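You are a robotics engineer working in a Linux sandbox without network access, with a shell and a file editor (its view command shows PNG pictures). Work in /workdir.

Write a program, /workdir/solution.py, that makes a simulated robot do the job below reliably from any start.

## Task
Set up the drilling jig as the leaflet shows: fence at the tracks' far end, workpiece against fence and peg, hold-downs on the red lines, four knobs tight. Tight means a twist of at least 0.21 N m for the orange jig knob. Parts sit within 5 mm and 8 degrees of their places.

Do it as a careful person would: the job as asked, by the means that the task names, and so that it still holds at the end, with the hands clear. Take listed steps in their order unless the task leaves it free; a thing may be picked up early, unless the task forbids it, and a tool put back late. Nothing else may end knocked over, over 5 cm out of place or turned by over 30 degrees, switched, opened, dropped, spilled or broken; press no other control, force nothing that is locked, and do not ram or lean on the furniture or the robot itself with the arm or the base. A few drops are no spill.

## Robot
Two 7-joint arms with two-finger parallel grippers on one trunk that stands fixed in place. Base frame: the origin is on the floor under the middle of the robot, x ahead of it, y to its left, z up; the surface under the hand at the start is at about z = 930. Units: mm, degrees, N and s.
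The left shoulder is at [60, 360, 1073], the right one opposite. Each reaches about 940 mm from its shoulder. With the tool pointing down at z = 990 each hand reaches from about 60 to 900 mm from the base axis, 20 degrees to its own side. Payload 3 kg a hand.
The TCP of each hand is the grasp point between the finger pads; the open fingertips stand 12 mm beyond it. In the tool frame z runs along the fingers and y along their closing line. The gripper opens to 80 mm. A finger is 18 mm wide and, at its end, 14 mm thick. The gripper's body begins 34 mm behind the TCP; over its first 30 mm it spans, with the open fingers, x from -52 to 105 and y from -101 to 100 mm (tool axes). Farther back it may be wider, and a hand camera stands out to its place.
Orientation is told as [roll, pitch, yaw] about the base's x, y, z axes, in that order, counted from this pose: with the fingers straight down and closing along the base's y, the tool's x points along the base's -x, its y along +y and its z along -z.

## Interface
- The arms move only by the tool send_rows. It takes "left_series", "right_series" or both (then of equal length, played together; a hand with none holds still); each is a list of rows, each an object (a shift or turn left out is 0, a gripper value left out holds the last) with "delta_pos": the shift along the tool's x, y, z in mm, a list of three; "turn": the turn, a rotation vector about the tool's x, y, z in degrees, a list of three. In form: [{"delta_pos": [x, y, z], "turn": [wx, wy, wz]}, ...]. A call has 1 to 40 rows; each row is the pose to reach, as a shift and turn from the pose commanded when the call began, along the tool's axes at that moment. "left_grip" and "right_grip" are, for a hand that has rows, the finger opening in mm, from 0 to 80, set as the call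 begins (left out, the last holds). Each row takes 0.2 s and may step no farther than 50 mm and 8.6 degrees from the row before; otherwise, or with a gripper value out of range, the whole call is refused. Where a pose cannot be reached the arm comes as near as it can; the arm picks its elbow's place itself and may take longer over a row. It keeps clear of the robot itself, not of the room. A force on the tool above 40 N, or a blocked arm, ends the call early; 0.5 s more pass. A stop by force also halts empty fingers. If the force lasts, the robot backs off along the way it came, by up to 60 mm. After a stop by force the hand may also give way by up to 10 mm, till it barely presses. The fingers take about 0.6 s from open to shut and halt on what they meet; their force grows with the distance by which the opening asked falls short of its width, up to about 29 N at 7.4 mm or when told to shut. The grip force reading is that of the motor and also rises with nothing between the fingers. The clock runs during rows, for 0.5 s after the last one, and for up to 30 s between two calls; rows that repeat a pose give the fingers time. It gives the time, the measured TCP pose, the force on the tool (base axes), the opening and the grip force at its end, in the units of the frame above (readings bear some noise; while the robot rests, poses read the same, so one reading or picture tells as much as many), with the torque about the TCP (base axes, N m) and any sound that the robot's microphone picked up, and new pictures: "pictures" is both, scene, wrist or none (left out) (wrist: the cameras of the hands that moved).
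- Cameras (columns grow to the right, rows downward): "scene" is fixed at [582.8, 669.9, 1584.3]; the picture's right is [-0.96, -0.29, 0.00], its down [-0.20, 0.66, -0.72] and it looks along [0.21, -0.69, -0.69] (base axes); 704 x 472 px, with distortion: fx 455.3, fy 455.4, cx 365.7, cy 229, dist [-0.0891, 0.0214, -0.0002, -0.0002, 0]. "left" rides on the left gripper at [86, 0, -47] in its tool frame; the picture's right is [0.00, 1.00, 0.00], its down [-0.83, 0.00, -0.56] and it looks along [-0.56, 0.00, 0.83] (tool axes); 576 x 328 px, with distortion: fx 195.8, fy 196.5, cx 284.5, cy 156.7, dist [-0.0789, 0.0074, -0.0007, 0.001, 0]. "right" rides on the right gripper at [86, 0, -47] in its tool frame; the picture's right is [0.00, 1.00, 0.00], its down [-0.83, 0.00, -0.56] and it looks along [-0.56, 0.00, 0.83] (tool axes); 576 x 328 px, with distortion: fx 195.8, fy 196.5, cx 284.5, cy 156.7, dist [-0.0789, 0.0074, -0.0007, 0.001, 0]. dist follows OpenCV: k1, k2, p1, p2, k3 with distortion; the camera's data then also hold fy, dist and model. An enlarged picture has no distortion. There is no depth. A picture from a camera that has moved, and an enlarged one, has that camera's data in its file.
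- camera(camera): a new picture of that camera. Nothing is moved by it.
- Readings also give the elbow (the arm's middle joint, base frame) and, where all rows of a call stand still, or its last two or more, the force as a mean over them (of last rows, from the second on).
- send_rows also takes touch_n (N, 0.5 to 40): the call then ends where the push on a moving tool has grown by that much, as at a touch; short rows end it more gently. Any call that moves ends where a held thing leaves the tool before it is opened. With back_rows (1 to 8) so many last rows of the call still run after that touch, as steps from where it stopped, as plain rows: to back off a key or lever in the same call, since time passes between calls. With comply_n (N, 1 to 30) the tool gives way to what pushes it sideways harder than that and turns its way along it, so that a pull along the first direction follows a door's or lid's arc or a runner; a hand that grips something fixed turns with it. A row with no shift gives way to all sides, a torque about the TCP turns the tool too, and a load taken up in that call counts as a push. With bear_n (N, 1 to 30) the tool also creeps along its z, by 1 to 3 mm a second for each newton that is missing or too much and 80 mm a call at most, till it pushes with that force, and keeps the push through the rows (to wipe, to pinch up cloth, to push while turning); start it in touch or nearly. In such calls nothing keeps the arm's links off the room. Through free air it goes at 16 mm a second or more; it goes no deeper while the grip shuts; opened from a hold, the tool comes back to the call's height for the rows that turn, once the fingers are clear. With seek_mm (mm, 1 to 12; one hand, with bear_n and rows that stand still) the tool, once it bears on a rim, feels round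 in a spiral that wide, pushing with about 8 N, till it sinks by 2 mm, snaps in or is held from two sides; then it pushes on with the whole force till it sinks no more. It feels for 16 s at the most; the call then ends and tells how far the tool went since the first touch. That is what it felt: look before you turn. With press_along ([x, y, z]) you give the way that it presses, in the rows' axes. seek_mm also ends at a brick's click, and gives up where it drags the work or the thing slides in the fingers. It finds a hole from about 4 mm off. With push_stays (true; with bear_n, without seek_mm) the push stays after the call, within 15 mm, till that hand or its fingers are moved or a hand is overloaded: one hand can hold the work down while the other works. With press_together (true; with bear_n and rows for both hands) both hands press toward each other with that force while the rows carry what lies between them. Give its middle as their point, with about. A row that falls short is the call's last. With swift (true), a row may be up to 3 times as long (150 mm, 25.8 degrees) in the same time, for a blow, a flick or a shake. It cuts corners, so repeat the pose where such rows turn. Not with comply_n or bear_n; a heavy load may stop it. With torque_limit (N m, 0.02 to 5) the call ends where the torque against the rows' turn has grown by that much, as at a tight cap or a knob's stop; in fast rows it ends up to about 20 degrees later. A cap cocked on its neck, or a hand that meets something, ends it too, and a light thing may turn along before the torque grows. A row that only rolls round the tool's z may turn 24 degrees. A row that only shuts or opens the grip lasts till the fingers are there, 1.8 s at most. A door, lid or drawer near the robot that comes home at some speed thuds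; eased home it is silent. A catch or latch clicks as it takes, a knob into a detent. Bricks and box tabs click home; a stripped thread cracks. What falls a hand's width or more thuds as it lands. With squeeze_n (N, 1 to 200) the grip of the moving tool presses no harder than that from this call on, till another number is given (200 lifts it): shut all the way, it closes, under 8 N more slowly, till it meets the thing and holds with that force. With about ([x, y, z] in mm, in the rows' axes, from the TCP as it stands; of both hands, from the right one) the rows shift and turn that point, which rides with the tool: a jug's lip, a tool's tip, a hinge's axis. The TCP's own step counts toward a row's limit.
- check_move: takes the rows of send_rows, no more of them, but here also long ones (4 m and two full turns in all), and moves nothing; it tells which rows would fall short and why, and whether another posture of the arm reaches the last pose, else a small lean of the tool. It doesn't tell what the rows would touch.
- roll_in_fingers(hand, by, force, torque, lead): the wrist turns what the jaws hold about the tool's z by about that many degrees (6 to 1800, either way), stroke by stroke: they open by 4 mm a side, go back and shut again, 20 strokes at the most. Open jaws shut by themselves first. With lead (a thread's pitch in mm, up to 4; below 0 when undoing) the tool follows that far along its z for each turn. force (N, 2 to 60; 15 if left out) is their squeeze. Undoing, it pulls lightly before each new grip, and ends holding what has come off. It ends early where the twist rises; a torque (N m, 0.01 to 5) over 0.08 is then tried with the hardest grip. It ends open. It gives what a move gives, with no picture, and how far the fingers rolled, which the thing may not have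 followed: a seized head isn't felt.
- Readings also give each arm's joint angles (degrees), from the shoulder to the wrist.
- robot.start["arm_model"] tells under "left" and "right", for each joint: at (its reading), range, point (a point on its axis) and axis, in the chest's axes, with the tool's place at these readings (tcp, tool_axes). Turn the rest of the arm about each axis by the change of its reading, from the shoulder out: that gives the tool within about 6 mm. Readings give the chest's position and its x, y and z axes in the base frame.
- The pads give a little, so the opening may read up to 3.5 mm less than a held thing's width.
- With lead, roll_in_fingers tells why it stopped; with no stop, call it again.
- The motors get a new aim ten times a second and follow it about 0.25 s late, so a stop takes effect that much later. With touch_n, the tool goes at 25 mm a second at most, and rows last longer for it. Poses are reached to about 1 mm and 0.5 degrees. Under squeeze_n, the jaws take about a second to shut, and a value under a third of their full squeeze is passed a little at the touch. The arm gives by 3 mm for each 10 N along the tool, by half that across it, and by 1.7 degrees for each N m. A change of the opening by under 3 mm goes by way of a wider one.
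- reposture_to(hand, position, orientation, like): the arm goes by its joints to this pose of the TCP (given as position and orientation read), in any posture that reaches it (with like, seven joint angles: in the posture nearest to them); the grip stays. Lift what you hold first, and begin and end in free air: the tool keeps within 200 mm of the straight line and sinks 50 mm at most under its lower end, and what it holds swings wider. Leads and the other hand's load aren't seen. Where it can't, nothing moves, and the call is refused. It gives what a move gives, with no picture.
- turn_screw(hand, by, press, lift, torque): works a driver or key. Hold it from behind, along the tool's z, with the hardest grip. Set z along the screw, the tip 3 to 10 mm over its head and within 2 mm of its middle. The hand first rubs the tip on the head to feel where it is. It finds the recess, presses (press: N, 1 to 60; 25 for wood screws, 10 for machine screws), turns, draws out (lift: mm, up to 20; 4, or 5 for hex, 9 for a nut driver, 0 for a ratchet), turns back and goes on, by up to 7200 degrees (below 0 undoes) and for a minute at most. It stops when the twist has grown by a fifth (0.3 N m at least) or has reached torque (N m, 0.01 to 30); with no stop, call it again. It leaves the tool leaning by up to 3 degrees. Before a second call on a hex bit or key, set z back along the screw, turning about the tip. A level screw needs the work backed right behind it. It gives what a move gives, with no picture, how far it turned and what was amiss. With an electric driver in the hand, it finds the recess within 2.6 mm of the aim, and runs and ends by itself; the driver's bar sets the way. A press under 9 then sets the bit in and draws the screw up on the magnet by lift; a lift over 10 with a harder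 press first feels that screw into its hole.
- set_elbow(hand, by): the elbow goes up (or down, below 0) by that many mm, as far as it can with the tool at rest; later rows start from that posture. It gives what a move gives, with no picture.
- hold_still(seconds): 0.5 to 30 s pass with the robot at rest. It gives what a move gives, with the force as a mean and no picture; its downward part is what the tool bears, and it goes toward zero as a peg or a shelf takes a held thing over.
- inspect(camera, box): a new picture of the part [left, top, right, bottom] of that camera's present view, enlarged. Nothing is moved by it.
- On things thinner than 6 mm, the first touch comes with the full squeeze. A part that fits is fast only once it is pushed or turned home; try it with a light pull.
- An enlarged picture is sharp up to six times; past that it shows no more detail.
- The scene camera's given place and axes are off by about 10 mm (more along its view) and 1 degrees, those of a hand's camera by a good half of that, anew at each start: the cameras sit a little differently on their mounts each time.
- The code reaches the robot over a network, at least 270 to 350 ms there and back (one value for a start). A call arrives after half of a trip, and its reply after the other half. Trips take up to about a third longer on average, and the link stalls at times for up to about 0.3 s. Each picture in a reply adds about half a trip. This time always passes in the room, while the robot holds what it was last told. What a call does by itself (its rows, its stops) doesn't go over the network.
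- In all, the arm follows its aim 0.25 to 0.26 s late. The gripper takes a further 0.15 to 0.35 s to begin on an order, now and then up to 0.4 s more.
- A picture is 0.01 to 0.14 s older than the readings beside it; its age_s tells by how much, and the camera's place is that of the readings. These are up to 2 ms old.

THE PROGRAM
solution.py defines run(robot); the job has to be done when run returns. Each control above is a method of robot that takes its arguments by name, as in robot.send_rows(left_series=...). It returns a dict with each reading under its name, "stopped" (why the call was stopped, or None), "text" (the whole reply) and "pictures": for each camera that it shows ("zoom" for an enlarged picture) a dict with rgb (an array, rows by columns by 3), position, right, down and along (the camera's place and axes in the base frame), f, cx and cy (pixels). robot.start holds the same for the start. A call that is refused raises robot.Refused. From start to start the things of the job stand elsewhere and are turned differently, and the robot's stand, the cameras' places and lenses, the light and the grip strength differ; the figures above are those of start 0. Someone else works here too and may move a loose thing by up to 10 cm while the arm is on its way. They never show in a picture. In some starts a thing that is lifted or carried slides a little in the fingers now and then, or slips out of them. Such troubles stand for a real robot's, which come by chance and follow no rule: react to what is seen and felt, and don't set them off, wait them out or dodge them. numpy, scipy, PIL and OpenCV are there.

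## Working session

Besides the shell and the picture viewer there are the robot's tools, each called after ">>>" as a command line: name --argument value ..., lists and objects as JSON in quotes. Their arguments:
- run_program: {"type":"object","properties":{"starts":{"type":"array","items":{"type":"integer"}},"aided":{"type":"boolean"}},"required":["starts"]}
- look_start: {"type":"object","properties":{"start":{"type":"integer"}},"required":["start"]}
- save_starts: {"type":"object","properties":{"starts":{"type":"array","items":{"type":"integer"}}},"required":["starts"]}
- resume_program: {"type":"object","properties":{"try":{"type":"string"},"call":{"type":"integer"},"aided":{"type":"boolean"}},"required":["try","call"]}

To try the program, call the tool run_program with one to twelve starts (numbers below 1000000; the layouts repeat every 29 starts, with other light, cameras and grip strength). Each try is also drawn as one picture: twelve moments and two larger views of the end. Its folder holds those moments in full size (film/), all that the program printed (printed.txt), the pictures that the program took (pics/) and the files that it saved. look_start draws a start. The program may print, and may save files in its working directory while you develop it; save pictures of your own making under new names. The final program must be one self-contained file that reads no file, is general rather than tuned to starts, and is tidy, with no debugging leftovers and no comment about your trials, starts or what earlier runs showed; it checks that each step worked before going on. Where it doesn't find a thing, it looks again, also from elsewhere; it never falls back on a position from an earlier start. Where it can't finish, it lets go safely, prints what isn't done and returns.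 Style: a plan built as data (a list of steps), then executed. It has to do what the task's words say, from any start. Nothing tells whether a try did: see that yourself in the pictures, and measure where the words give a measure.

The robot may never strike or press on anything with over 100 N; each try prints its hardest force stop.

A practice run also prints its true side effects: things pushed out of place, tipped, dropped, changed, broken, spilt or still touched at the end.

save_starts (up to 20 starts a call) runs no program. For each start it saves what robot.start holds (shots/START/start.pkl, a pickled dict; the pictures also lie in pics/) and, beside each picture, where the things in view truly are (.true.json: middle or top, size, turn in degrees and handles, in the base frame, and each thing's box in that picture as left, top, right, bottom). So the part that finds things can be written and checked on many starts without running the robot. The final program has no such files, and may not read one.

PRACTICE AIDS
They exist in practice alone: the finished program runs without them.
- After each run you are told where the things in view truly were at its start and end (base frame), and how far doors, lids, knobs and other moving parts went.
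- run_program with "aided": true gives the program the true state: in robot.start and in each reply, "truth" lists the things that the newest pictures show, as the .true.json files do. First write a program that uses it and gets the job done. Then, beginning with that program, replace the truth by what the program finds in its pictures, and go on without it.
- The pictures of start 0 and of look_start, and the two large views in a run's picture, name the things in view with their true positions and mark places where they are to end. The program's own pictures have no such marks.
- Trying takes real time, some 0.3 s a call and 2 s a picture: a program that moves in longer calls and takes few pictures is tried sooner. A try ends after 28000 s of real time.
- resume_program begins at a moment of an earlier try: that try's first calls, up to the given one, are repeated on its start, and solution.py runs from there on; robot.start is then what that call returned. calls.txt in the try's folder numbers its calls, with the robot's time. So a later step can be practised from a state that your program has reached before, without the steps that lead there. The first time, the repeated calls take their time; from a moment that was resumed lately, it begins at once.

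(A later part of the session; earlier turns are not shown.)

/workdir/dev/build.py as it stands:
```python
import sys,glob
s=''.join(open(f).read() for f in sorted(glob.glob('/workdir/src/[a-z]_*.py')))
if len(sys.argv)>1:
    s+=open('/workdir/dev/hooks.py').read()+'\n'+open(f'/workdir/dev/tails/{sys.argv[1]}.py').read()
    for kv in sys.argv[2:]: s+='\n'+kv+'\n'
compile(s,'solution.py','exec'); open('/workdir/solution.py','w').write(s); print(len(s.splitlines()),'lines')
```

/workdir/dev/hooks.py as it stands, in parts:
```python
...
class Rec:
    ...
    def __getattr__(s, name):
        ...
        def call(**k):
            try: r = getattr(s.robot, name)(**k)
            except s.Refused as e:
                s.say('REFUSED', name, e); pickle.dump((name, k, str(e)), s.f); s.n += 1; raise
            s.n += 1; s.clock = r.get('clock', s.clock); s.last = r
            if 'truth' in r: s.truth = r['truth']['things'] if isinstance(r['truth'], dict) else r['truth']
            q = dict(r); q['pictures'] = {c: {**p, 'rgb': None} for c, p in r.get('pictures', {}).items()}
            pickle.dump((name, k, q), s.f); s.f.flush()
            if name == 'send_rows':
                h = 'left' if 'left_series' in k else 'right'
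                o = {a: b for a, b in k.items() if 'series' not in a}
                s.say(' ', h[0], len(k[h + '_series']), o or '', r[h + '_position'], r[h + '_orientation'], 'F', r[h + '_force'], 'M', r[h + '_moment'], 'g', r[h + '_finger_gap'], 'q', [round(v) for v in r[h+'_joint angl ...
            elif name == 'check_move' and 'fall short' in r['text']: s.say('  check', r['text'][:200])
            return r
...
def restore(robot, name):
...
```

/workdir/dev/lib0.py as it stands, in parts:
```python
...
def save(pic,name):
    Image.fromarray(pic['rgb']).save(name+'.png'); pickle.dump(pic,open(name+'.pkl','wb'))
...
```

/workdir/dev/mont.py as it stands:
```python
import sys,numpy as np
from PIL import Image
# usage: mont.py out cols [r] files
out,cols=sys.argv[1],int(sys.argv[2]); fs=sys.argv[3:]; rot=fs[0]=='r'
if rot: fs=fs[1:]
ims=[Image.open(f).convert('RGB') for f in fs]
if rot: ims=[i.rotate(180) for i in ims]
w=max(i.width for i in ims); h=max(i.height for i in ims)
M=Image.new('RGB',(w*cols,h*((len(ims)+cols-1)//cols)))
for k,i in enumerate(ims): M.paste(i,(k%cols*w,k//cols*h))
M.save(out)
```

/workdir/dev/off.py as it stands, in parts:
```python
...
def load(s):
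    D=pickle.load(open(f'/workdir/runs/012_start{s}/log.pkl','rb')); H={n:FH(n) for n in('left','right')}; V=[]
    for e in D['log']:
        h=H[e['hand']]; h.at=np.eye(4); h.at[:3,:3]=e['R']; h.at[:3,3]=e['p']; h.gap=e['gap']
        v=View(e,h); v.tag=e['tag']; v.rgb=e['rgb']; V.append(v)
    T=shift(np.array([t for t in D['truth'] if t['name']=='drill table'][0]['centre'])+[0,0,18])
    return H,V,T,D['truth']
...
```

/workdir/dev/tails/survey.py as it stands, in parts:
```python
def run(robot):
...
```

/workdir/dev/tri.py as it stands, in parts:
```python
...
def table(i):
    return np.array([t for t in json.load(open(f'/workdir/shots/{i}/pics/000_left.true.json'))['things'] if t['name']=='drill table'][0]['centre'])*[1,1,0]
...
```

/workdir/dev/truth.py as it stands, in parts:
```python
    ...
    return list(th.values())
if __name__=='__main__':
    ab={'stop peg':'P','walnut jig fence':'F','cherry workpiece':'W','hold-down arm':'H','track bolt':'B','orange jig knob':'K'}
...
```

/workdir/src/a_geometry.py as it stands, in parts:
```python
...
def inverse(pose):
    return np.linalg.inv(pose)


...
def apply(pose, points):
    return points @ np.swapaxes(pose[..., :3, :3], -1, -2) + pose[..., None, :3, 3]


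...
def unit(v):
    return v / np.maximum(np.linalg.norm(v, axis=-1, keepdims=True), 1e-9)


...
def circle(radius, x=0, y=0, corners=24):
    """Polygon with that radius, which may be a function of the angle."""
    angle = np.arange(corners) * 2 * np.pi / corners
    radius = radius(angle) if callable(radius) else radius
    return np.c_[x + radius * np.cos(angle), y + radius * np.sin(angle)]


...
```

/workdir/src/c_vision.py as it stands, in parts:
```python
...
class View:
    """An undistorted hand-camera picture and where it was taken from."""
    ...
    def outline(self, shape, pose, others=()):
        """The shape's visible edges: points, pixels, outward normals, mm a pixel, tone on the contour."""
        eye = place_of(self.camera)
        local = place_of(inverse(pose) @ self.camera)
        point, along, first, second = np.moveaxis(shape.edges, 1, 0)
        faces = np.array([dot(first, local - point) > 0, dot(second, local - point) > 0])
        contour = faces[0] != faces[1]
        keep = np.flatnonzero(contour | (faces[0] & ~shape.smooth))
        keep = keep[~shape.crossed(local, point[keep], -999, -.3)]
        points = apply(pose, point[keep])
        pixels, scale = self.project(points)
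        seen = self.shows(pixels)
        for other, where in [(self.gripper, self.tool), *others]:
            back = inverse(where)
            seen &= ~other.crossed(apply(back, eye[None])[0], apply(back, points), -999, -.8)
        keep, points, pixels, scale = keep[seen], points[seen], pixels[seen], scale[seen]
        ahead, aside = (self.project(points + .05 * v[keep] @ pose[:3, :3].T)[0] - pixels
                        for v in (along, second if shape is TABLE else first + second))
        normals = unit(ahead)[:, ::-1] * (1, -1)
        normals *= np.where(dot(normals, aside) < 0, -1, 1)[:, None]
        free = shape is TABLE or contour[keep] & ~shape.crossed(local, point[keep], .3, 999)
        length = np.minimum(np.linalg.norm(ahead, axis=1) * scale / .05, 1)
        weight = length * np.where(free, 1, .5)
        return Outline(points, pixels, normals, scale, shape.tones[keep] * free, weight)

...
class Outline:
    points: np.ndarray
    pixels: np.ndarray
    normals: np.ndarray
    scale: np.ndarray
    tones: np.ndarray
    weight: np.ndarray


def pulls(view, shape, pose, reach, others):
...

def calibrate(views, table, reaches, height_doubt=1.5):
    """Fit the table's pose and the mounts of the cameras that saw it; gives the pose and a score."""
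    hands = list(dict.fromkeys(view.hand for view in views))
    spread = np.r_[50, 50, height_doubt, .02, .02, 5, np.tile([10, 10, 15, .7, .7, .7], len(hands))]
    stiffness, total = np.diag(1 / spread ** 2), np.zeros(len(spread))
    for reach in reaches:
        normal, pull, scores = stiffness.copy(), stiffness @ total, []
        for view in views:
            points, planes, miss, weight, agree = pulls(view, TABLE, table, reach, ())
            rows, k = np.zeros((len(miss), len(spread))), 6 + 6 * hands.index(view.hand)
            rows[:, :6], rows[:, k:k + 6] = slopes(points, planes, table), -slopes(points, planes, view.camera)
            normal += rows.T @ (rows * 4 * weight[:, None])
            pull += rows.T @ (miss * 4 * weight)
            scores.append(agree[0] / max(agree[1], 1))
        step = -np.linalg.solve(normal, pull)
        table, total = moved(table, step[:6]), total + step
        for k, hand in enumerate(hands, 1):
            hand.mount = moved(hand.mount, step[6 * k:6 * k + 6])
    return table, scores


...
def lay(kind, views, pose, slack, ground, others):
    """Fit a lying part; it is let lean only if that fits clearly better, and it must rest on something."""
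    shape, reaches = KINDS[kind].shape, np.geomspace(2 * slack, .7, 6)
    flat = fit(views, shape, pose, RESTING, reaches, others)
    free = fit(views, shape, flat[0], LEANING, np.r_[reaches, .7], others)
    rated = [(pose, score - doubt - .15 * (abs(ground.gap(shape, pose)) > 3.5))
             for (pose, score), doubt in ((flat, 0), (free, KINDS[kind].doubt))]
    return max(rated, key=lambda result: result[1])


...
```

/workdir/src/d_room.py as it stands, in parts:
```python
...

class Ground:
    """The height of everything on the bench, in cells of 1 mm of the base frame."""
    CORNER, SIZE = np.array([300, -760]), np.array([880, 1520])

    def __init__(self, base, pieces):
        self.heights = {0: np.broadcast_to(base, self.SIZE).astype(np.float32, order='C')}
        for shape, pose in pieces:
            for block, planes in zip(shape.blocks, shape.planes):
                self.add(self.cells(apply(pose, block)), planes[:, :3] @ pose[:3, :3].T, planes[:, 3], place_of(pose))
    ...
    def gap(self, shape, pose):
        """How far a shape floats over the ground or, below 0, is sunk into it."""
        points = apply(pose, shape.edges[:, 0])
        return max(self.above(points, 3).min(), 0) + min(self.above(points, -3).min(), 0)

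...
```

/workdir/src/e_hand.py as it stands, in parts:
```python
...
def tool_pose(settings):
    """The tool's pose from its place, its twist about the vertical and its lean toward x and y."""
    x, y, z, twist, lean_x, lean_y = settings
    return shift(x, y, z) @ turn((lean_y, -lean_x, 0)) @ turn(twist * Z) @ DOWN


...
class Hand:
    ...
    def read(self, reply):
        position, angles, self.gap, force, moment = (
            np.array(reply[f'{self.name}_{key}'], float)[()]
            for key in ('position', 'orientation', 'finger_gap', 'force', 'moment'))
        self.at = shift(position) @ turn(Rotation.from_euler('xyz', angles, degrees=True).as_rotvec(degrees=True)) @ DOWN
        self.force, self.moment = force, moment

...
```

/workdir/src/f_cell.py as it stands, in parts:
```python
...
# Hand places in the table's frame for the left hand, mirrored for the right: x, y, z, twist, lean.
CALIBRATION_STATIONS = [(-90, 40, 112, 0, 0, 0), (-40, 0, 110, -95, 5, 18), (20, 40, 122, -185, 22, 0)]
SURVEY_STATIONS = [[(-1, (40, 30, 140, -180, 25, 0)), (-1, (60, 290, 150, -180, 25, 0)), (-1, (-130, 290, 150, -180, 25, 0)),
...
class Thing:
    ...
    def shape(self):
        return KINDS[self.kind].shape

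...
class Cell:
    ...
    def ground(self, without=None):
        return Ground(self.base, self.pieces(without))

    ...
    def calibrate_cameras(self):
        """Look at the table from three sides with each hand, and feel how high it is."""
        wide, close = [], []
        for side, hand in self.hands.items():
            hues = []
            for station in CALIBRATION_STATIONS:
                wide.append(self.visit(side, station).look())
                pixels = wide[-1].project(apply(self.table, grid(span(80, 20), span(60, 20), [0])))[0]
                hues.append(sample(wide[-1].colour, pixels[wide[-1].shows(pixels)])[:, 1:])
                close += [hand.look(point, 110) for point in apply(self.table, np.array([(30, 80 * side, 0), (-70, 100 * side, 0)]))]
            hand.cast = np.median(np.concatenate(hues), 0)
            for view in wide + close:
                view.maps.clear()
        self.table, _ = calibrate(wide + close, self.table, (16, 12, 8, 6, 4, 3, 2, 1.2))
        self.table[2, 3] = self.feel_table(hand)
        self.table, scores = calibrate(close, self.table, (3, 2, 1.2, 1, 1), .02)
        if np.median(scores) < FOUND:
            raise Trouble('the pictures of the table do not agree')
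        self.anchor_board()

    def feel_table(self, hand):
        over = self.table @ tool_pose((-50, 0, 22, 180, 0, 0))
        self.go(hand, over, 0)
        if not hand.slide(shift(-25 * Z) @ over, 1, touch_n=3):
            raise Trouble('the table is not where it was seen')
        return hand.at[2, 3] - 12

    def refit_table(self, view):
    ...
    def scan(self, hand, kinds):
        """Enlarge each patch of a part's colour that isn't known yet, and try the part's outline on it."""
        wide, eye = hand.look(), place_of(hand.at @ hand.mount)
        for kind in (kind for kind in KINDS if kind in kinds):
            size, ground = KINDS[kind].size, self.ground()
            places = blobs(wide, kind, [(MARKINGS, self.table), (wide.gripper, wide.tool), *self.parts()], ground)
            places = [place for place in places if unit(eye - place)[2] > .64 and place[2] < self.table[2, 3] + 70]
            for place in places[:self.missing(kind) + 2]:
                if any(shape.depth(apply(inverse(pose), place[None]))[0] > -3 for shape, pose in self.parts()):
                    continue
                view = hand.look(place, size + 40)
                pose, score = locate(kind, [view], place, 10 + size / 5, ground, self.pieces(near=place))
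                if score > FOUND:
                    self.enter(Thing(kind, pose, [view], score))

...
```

```bash
cd /workdir; grep -v '\]   [lr] ' runs/013_start0/log.txt | cut -c1-200; echo; cut -c1-210 runs/013_start13/log.txt; grep -E "calib|felt" runs/013_start4/log.txt
```

```text
[1 0s] table [702.9  -0.6 960. ] yaw -0.5 tilt 0.0 ERR [-7.1  9.4  0. ] true yaw -90.0 tilt 0
[27 39s] calibrate [710.6  -9.6 949.7] yaw 0.4 tilt 0.1 ERR [  0.6   0.4 -10.3] true yaw -90.0 tilt 0 [0.63 0.82 0.79 0.63 0.81 0.79 0.44 0.84 0.75 0.81 0.79 0.78 0.68 0.59 0.86 0.76 0.77 0.53]
[29 46s] felt 978.2
[29 46s] calibrate [709.4 -11.3 960.2] yaw -0.9 tilt 0.1 ERR [-0.6 -1.3  0.2] true yaw -90.0 tilt 0 [0.22 0.37 0.38 0.29 0.26 0.25 0.32 0.36 0.6  0.65 0.06 0.06]

[1 0s] table [716.7  43.1 960. ] yaw 0.3 tilt 0.0 ERR [6.7 3.1 0. ] true yaw -90.0 tilt 0
[2 3s]   r 9  [400.6, -419.6, 1118.4] [0.1, 0.0, -0.1] F [-0.6, -0.3, 0.1] M [0.04, 0.02, 0.02] g 79.8 q [-2, -39, -7, 147, -4, 71, -6]  
[3 6s]   l 9 {'left_grip': 80.0} [627.9, 83.1, 1089.9] [0.1, 0.0, -0.1] F [0.1, 0.1, -0.1] M [-0.04, 0.04, 0.01] g 80.1 q [14, 14, 13, 97, -4, 69, 28]  
[7 12s]   l 15 {'left_grip': 80.0} [677.5, 42.8, 1087.1] [3.6, 18.3, -94.3] F [-0.2, -0.3, 0.6] M [0.0, 0.05, 0.04] g 80.1 q [18, 32, 20, 73, -28, 85, -54]  
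[11 17s]   l 15 {'left_grip': 80.0} [735.8, 82.8, 1100.4] [-2.2, 21.7, 174.7] F [-0.7, -0.3, 1.1] M [0.03, 0.01, 0.02] g 80.1 q [-4, 25, 33, 91, -29, 51, -145]  
[15 25s]   l 27  [400.8, 420.7, 1119.1] [0.0, 0.0, 0.1] F [0.6, -0.5, 0.1] M [0.03, 0.02, -0.03] g 80.1 q [-35, -41, 21, 147, 14, 73, -23]  
[16 29s]   r 16 {'right_grip': 80.0} [624.2, 4.6, 1090.7] [-0.1, 0.1, 0.0] F [0.7, 0.0, -0.1] M [0.01, -0.01, -0.03] g 79.8 q [18, 22, 18, 86, -7, 73, 37]  
[20 34s]   r 15 {'right_grip': 80.0} [677.2, 42.6, 1087.4] [-3.5, 18.4, 94.8] F [-0.5, 0.0, 0.4] M [0.01, -0.01, 0.0] g 79.8 q [28, 48, 22, 47, -33, 97, -53]  
[24 40s]   r 15 {'right_grip': 80.0} [738.3, 3.3, 1100.3] [2.3, 21.8, -174.3] F [0.0, 0.6, 0.0] M [-0.02, 0.0, -0.02] g 79.8 q [4, 35, 36, 77, -37, 59, -138]  
[27 40s] calibrate [710.2  39.7 959.2] yaw -0.1 tilt 0.0 ERR [ 0.2 -0.3 -0.8] true yaw -90.0 tilt 0 [0.71 0.83 0.81 0.74 0.82 0.8  0.9  0.79 0.88 0.85 0.87 0.81 0.84 0.82 0.87 0.83 0.83 0.82]
[28 45s]   r 6 {'right_grip': 0.0} [661.1, 40.5, 999.1] [-0.1, 0.0, 179.8] F [0.1, 0.0, 0.2] M [-0.01, -0.01, -0.01] g 0.0 q [5, 42, 41, 78, -28, 70, -132]  
[29 49s]   r 26 {'touch_n': 3} [660.3, 39.6, 990.3] [-0.1, 0.0, 179.8] F [-0.7, 0.3, 0.1] M [0.03, 0.04, 0.02] g 0.0 q [5, 42, 41, 78, -28, 69, -132] stopped in row 12 (right hand): the force on the tool change
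[29 49s] felt 978.3
[29 49s] calibrate [710.   39.7 960.3] yaw -0.2 tilt 0.0 ERR [-0.  -0.3  0.3] true yaw -90.0 tilt 0 [0.9  0.81 0.85 0.79 0.88 0.82 0.84 0.82 0.88 0.84 0.84 0.82]
[30 51s]   r 7 {'right_grip': 80.0} [748.5, 11.4, 1116.0] [0.0, 25.0, 179.8] F [-0.7, 0.4, 0.1] M [-0.03, 0.01, -0.03] g 79.5 q [6, 36, 36, 74, -40, 59, -132]  
[32 51s] locate fence [32] 0.80 [758.  230.5 958.4] yaw 90.4 tilt 0.0 ERR [1.  0.5 0.4] true yaw 1.0 tilt 0
[33 51s] locate fence [33] 0.06 [ 702.6 -158.7  958.2] yaw 93.8 tilt 0.0 ERR [ -54.4 -388.7    0.2] true yaw 1.0 tilt 0
[34 51s] locate work [34] 0.70 [ 653.8 -169.3  952.2] yaw 90.0 tilt 0.0 ERR [-1.2 -0.3  0.2] true yaw 0.0 tilt 0
[35 51s] locate hold [35] 0.68 [ 809.3 -151.3  958.5] yaw -24.5 tilt 0.3 ERR [-0.7 -0.3  0.5] true yaw 156.0 tilt 0
[36 51s] locate hold [36] 0.36 [977.2 -98.8 946.5] yaw 81.4 tilt 56.8 ERR [167.2  52.2 -11.5] true yaw 156.0 tilt 0
[37 51s] locate hold [37] 0.23 [ 967.2 -103.6  949.9] yaw 89.6 tilt 30.0 ERR [157.2  47.4  -8.1] true yaw 156.0 tilt 0
[38 51s] locate hold [38] 0.28 [957.9  11.3 949.9] yaw -90.4 tilt 30.0 ERR [147.9 162.3  -8.1] true yaw 156.0 tilt 0
[39 64s]   r 10 {'right_grip': 80.0} [768.2, -252.7, 1127.7] [-0.1, 25.0, 179.8] F [0.3, 0.2, 0.2] M [-0.03, 0.02, 0.0] g 79.5 q [-25, 20, 38, 97, -23, 45, -157]  
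[41 64s] locate work [41] 0.12 [1009.3  -55.1  940.3] yaw 138.9 tilt 0.0 ERR [354.3 113.9 -11.7] true yaw 0.0 tilt 0
[42 64s] locate work [42] 0.12 [ 614.  -228.3  952.2] yaw 84.1 tilt 0.0 ERR [-41.  -59.3   0.2] true yaw 0.0 tilt 0
[43 64s] locate hold [43] 0.65 [ 830.2 -312.5  950.6] yaw 16.4 tilt 15.9 ERR [-0.8  0.5  1.6] true yaw -163.0 tilt 16
[44 64s] locate hold [44] 0.29 [978.6 -64.  949.5] yaw -145.6 tilt 18.6 ERR [168.6  87.   -8.5] true yaw 156.0 tilt 0
[45 64s] locate hold [45] 0.19 [ 980.6 -115.8  948.1] yaw -153.8 tilt 53.8 ERR [170.6  35.2  -9.9] true yaw 156.0 tilt 0
[46 64s] locate knob [46] 0.84 [ 738.1 -384.8  941.2] yaw 27.3 tilt 0.0 ERR [-0.9  0.2  0.2] true yaw 147.0 tilt 0
[47 64s] locate knob [47] 0.81 [ 679.2 -284.7  953.2] yaw 8.5 tilt 0.0 ERR [-0.8  0.3  0.2] true yaw 128.0 tilt 0
[48 64s] locate knob [48] 0.68 [ 587.  -244.4  953.2] yaw 63.0 tilt 0.0 ERR [-1.   0.6  0.2] true yaw -117.0 tilt 0
[49 64s] locate bolt [49] 0.55 [ 726.2 -183.9  969.4] yaw -176.6 tilt 98.0 ERR [ -17.8 -475.9    2.4] true yaw 100.0 tilt 0
[50 77s]   r 8 {'right_grip': 80.0} [579.3, -252.8, 1127.8] [-0.1, 25.1, 179.8] F [-0.7, -0.1, -0.3] M [0.0, -0.01, -0.05] g 79.5 q [-27, -21, 38, 136, 13, 36, -177]  
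[52 77s] locate knob [52] 0.86 [ 619.4 -402.   941.2] yaw 30.4 tilt 0.0 ERR [-0.6  1.   0.2] true yaw -149.0 tilt 0
[53 85s]   r 27  [400.7, -419.5, 1120.8] [-0.1, -0.3, 0.2] F [0.1, 0.3, 0.0] M [-0.03, -0.01, -0.02] g 79.5 q [-62, -54, 41, 145, 32, 82, -40]  
[54 91s]   l 27 {'left_grip': 80.0} [522.6, 70.5, 1127.6] [-0.1, 25.1, 179.9] F [0.0, -0.6, 0.0] M [0.0, 0.0, 0.03] g 80.1 q [7, -14, 27, 131, -12, 41, -138]  
[56 91s] locate bolt [56] 0.66 [744.  290.3 966.4] yaw 8.4 tilt 0.0 ERR [-0.  -1.7 -0.6] true yaw 100.0 tilt 0
[57 95s]   l 10 {'left_grip': 80.0} [582.8, 331.2, 1125.6] [0.0, 25.1, 180.0] F [-0.3, -0.6, 0.0] M [-0.04, 0.0, 0.02] g 80.1 q [2, -18, 1, 138, -2, 34, -175]  
[59 95s] locate bolt [59] 0.73 [528.8 415.4 954.3] yaw 135.6 tilt 0.0 ERR [-0.2 -0.6 -0.7] true yaw -135.0 tilt 0
[60 95s] locate bolt [60] 0.31 [823.1 415.  950.8] yaw -2.4 tilt 101.0 ERR [-20.9  20.  -16.2] true yaw -37.0 tilt 0
[61 100s]   l 8 {'left_grip': 80.0} [772.7, 330.8, 1128.2] [-0.1, 25.1, -180.0] F [0.0, 0.1, -0.3] M [-0.02, 0.03, 0.0] g 80.1 q [2, 15, 1, 99, -2, 41, -176]  
[63 100s] locate hold [63] 0.28 [1012.8   33.4  940.3] yaw 32.0 tilt 9.6 ERR [202.8 184.4 -17.7] true yaw 156.0 tilt 0
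[64 100s] locate peg [64] 0.71 [886.8 372.4 964.9] yaw 2.5 tilt 0.0 ERR [-0.2 -0.6  0.9] true yaw 103.0 tilt 0
[65 100s] locate bolt [65] 0.81 [874.  299.5 966.4] yaw 23.7 tilt 0.0 ERR [-0.  -0.5 -0.6] true yaw -66.0 tilt 0
[66 100s] locate bolt [66] 0.81 [844.  394.5 966.4] yaw 53.3 tilt 0.0 ERR [-0.  -0.5 -0.6] true yaw -37.0 tilt 0
[27 42s] calibrate [710.1  39.7 959.5] yaw -0.2 tilt 0.0 ERR [ 0.1 -0.3 -0.5] true yaw -90.0 tilt 0 [0.77 0.85 0.84 0.78 0.89 0.86 0.87 0.86 0.85 0.83 0.84 0.82 0.8  0.81 0.82 0.83 0.78 0.86]
[29 51s] felt 978.3
[29 51s] calibrate [709.9  39.7 960.3] yaw -0.3 tilt 0.0 ERR [-0.1 -0.3  0.3] true yaw -90.0 tilt 0 [0.88 0.86 0.85 0.8  0.83 0.82 0.8  0.83 0.86 0.83 0.77 0.86]
```

```bash
cd /workdir; python3 dev/mont.py pics/a.png 3 runs/013_start13/pics/0{31,36,49,60,42,63}_zoom.png
```

```text
Traceback (most recent call last):
  File "/workdir/dev/mont.py", line 6, in <module>
    ims=[Image.open(f).convert('RGB') for f in fs]
         ~~~~~~~~~~^^^
FileNotFoundError: [Errno 2] No such file or directory: 'runs/013_start13/pics/036_zoom.png'
```

View /workdir/pics/a.png

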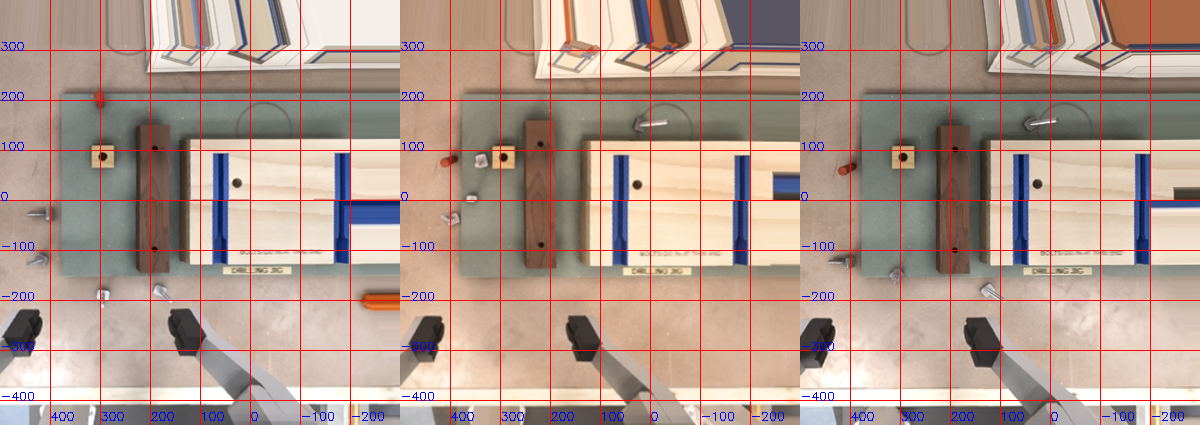

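```bash
cd /workdir; ls runs/013_start13/pics/*.png | xargs -n1 basename | tr '\n' ' '; echo; sed -n 28,40p runs/013_start13/calls.txt; ls runs/013_start13
```

```text
000_left.png 000_right.png 000_scene.png 001_zoom.png 005_zoom.png 006_zoom.png 007_zoom.png 010_zoom.png 011_zoom.png 012_zoom.png 015_zoom.png 016_zoom.png 017_zoom.png 021_zoom.png 022_zoom.png 023_zoom.png 026_zoom.png 027_zoom.png 028_zoom.png 031_zoom.png 032_zoom.png 033_zoom.png 039_zoom.png 040_zoom.png 041_zoom.png 042_zoom.png 044_zoom.png 045_zoom.png 046_zoom.png 047_zoom.png 050_zoom.png 051_zoom.png 053_zoom.png 054_zoom.png 055_zoom.png 056_zoom.png 058_zoom.png 059_zoom.png 060_zoom.png 061_zoom.png 064_zoom.png 065_zoom.png 070_zoom.png 071_zoom.png 073_zoom.png 074_zoom.png 076_zoom.png 078_zoom.png 079_zoom.png 080_zoom.png 082_zoom.png 083_zoom.png 
28 45.4 s send_rows
29 48.7 s send_rows
30 51.2 s send_rows
31 51.5 s inspect
32 52.0 s inspect
33 53.2 s inspect
34 54.0 s inspect
35 54.7 s inspect
36 56.5 s inspect
37 58.0 s inspect
38 59.6 s inspect
39 63.7 s send_rows
40 64.1 s inspect
cal.pkl
calls.txt
film
film.png
log.txt
pics
printed.txt
replies.pkl
solution.py
state0.pkl
```

```bash
cd /workdir; cat > dev/rp.py <<'E'
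"""Offline access to a recorded run."""
import sys,glob,pickle,os,numpy as np
from PIL import Image
src=''.join(open(f).read() for f in sorted(glob.glob('/workdir/src/[a-z]_*.py')))+open('/workdir/dev/hooks.py').read()
open('/workdir/dev/_all.py','w').write(src)
exec(compile(src,'/workdir/dev/_all.py','exec'))
class Run:
    class Refused(Exception): pass
    def __init__(s,name):
        s.dir=f'/workdir/runs/{name}'; f=open(s.dir+'/replies.pkl','rb'); s.calls=[]
        while True:
            try: s.calls.append(pickle.load(f))
            except EOFError: break
        s.start=s.calls[0][2]; s.n0=s.start.get('n0',0); z=sorted(glob.glob(s.dir+'/pics/*_zoom.png'),key=lambda f:int(os.path.basename(f).split('_')[0]))
        ins=[i for i,c in enumerate(s.calls) if c[0]=='inspect' and not isinstance(c[2],str)]
        s.files=dict(zip(ins,z)) if not s.n0 else dict(zip(ins[::-1],z[::-1])); s.n=s.n0; s.clock=0; s.truth=[]; s.quiet=False
    def reply(s,n):
        i=n-s.n0; name,k,r=s.calls[i]
        if i in s.files: r=dict(r,pictures=dict(zoom=dict(r['pictures']['zoom'],rgb=np.array(Image.open(s.files[i]).convert('RGB')))))
        return name,k,r
    def rgb(s,n): return s.reply(n)[2]['pictures']['zoom']['rgb']
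    def truth_at(s,n):
        for i in range(n-s.n0,-1,-1):
            r=s.calls[i][2]
            if isinstance(r,dict) and 'truth' in r: return r['truth']['things'] if isinstance(r['truth'],dict) else r['truth']
        return []
    def view(s,n,cell):
        name,k,r=s.reply(n); h=[h for h in cell.hands.values() if h.name==k['camera']][0]
        for i in range(n-s.n0,-1,-1):
            if isinstance(s.calls[i][2],dict) and h.name+'_position' in s.calls[i][2]: h.read(s.calls[i][2]); break
        v=View(r['pictures']['zoom'],h); v.n=n; v.rgb=r['pictures']['zoom']['rgb']; v.box=k['box']; s.truth=s.truth_at(n); return v
    def say(s,*a):
        if not s.quiet: print(f'[{s.n}]',*a)
    def __getattr__(s,name):
        if name.startswith('__'): raise AttributeError(name)
        def call(**k):
            s.n+=1; nm,kk,r=s.reply(s.n); assert nm==name,(s.n,nm,name)
            if isinstance(r,str): raise s.Refused(r)
            s.truth=s.truth_at(s.n); return r
        return call
def use(name,state=None):
    global R
    R=Run(name)
    if state is None: return R
    cell,R.n=restore(R,f'{R.dir}/{state}.pkl'); return R,cell
def draw(v,items,k=1,others=(),text=''):
    im=cv2.resize((v.light-12).astype(np.uint8),None,fx=k,fy=k,interpolation=cv2.INTER_CUBIC)
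    for sh,p in items:
        o=v.outline(sh,p,others)
        for u,w,t in zip(o.pixels,o.weight,o.tones): cv2.circle(im,tuple((((u+.5)*k-.5)*16).round().astype(int).tolist()),16,(0,255,0) if t else (255,255,0),-1,cv2.LINE_AA,4)
    cv2.putText(im,text,(4,16),0,.55,(255,0,255),2)
    return im
def mont(ims,cols,out='/workdir/pics/a.png',k=1):
    ims=[cv2.resize(i,None,fx=k,fy=k,interpolation=cv2.INTER_AREA) if k!=1 else i for i in ims]
    w=max(i.shape[1] for i in ims); h=max(i.shape[0] for i in ims); M=np.zeros((h*((len(ims)+cols-1)//cols),w*cols,3),np.uint8)
    for j,i in enumerate(ims): M[j//cols*h:j//cols*h+i.shape[0],j%cols*w:j%cols*w+i.shape[1]]=i if i.ndim==3 else i[...,None]
    Image.fromarray(M).save(out)
if __name__=='__main__':
    r=Run(sys.argv[1]); ims=[]
    for n in sys.argv[3:]:
        im=r.rgb(int(n)).copy(); cv2.putText(im,n,(4,16),0,.6,(255,0,255),2); ims.append(im)
    mont(ims,int(sys.argv[2]),k=1 if int(sys.argv[2])<3 else .8)
E
python3 dev/rp.py 013_start13 3 31 36 49 60 42 63
```

```text
(no output)
```

View /workdir/pics/a.png

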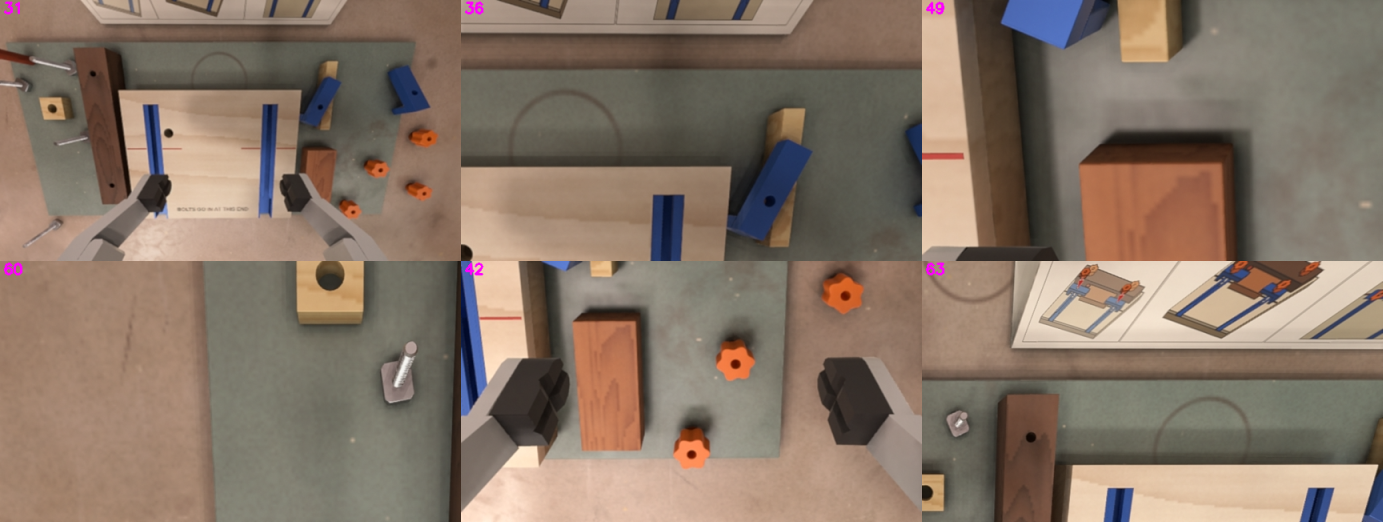

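```bash
cd /workdir; python3 - <<'E'
p='src/c_vision.py'; s=open(p).read()
s=s.replace("return Outline(points, pixels, normals, scale, shape.tones[keep] * free, weight)","return Outline(points, pixels, normals, scale, shape.tones[keep] * free, weight, seen.mean())")
s=s.replace("    weight: np.ndarray\n","    weight: np.ndarray\n    share: float    # how much of it is neither hidden by other things nor out of the picture\n")
s=s.replace("""    rated = [(pose, score - doubt - .15 * (abs(ground.gap(shape, pose)) > 3.5))
""","""    shown = min(views[0].outline(shape, flat[0], others).share / .7, 1)
    rated = [(pose, score * shown - doubt - .15 * (abs(ground.gap(shape, pose)) > 3.5))
""")
s=s.replace("def calibrate(views, table, reaches, height_doubt=1.5):","def calibrate(views, table, reaches):").replace("np.r_[50, 50, height_doubt, .02","np.r_[50, 50, .02, .02").replace('''"""Fit the table's pose and the mounts of the cameras that saw it; gives the pose and a score."""''','''"""Fit the level table's pose and the mounts of the cameras that saw it; gives the pose and the views' scores."""''')
open(p,'w').write(s)
p='src/f_cell.py'; s=open(p).read()
s=s.replace("CALIBRATION_STATIONS = [(-90, 40, 112, 0, 0, 0), (-40, 0, 110, -95, 5, 18), (20, 40, 122, -185, 22, 0)]","CALIBRATION_STATIONS = [(-130, -50, 112, 20, 0, 0), (-30, 160, 110, -95, 0, 0), (40, 10, 122, -185, 22, 0)]")
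s=s.replace('''        """Look at the table from three sides with each hand, and feel how high it is."""
        wide, close = [], []
''','''        """Feel how high the table is, and look at it from three sides with each hand."""
        self.table[2, 3] = self.feel_table(self.hands[1])
        wide, close = [], []
''').replace('''        self.table[2, 3] = self.feel_table(hand)
        self.table, scores = calibrate(close, self.table, (3, 2, 1.2, 1, 1), .02)
''','''        self.table, scores = calibrate(close, self.table, (2, 1.2, 1, 1))
''').replace("tool_pose((-50, 0, 22, 180, 0, 0))","tool_pose((-50, 0, 22, 0, 0, 0))").replace("return hand.at[2, 3] - 12\n","return hand.at[2, 3] - 12.3\n")
s=s.replace("np.array([(30, 80 * side, 0), (-70, 100 * side, 0)]))]","np.array(marks) * (1, side, 1))]").replace("for station in CALIBRATION_STATIONS:","for station, marks in CALIBRATION_STATIONS:")
s=s.replace("CALIBRATION_STATIONS = [(-130, -50, 112, 20, 0, 0), (-30, 160, 110, -95, 0, 0), (40, 10, 122, -185, 22, 0)]","""CALIBRATION_STATIONS = [((-110, -70, 112, 0, 0, 0), [(30, -100, 0), (-80, -100, 0), (-80, 100, 0)]),
                        ((-30, 150, 110, -95, 0, 0), [(50, 90, 0), (-80, 100, 0)]),
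                        ((40, 10, 122, -185, 22, 0), [(50, 90, 0), (50, -100, 0)])]""")
s=s.replace("places = [place for place in places if unit(eye - place)[2] > .64 and place[2] < self.table[2, 3] + 70]","places = [place for place in places if unit(eye - place)[2] > .64 and on_bench(apply(inverse(self.table), place[None])[0])]")
open(p,'w').write(s)
p='src/d_room.py'; s=open(p).read()
s=s.replace('''class Ground:''','''def on_bench(point):
    return point[0] < 232 and abs(point[1]) < 615


class Ground:''')
open(p,'w').write(s)
E
python3 dev/build.py survey
```

```text
1173 lines
```

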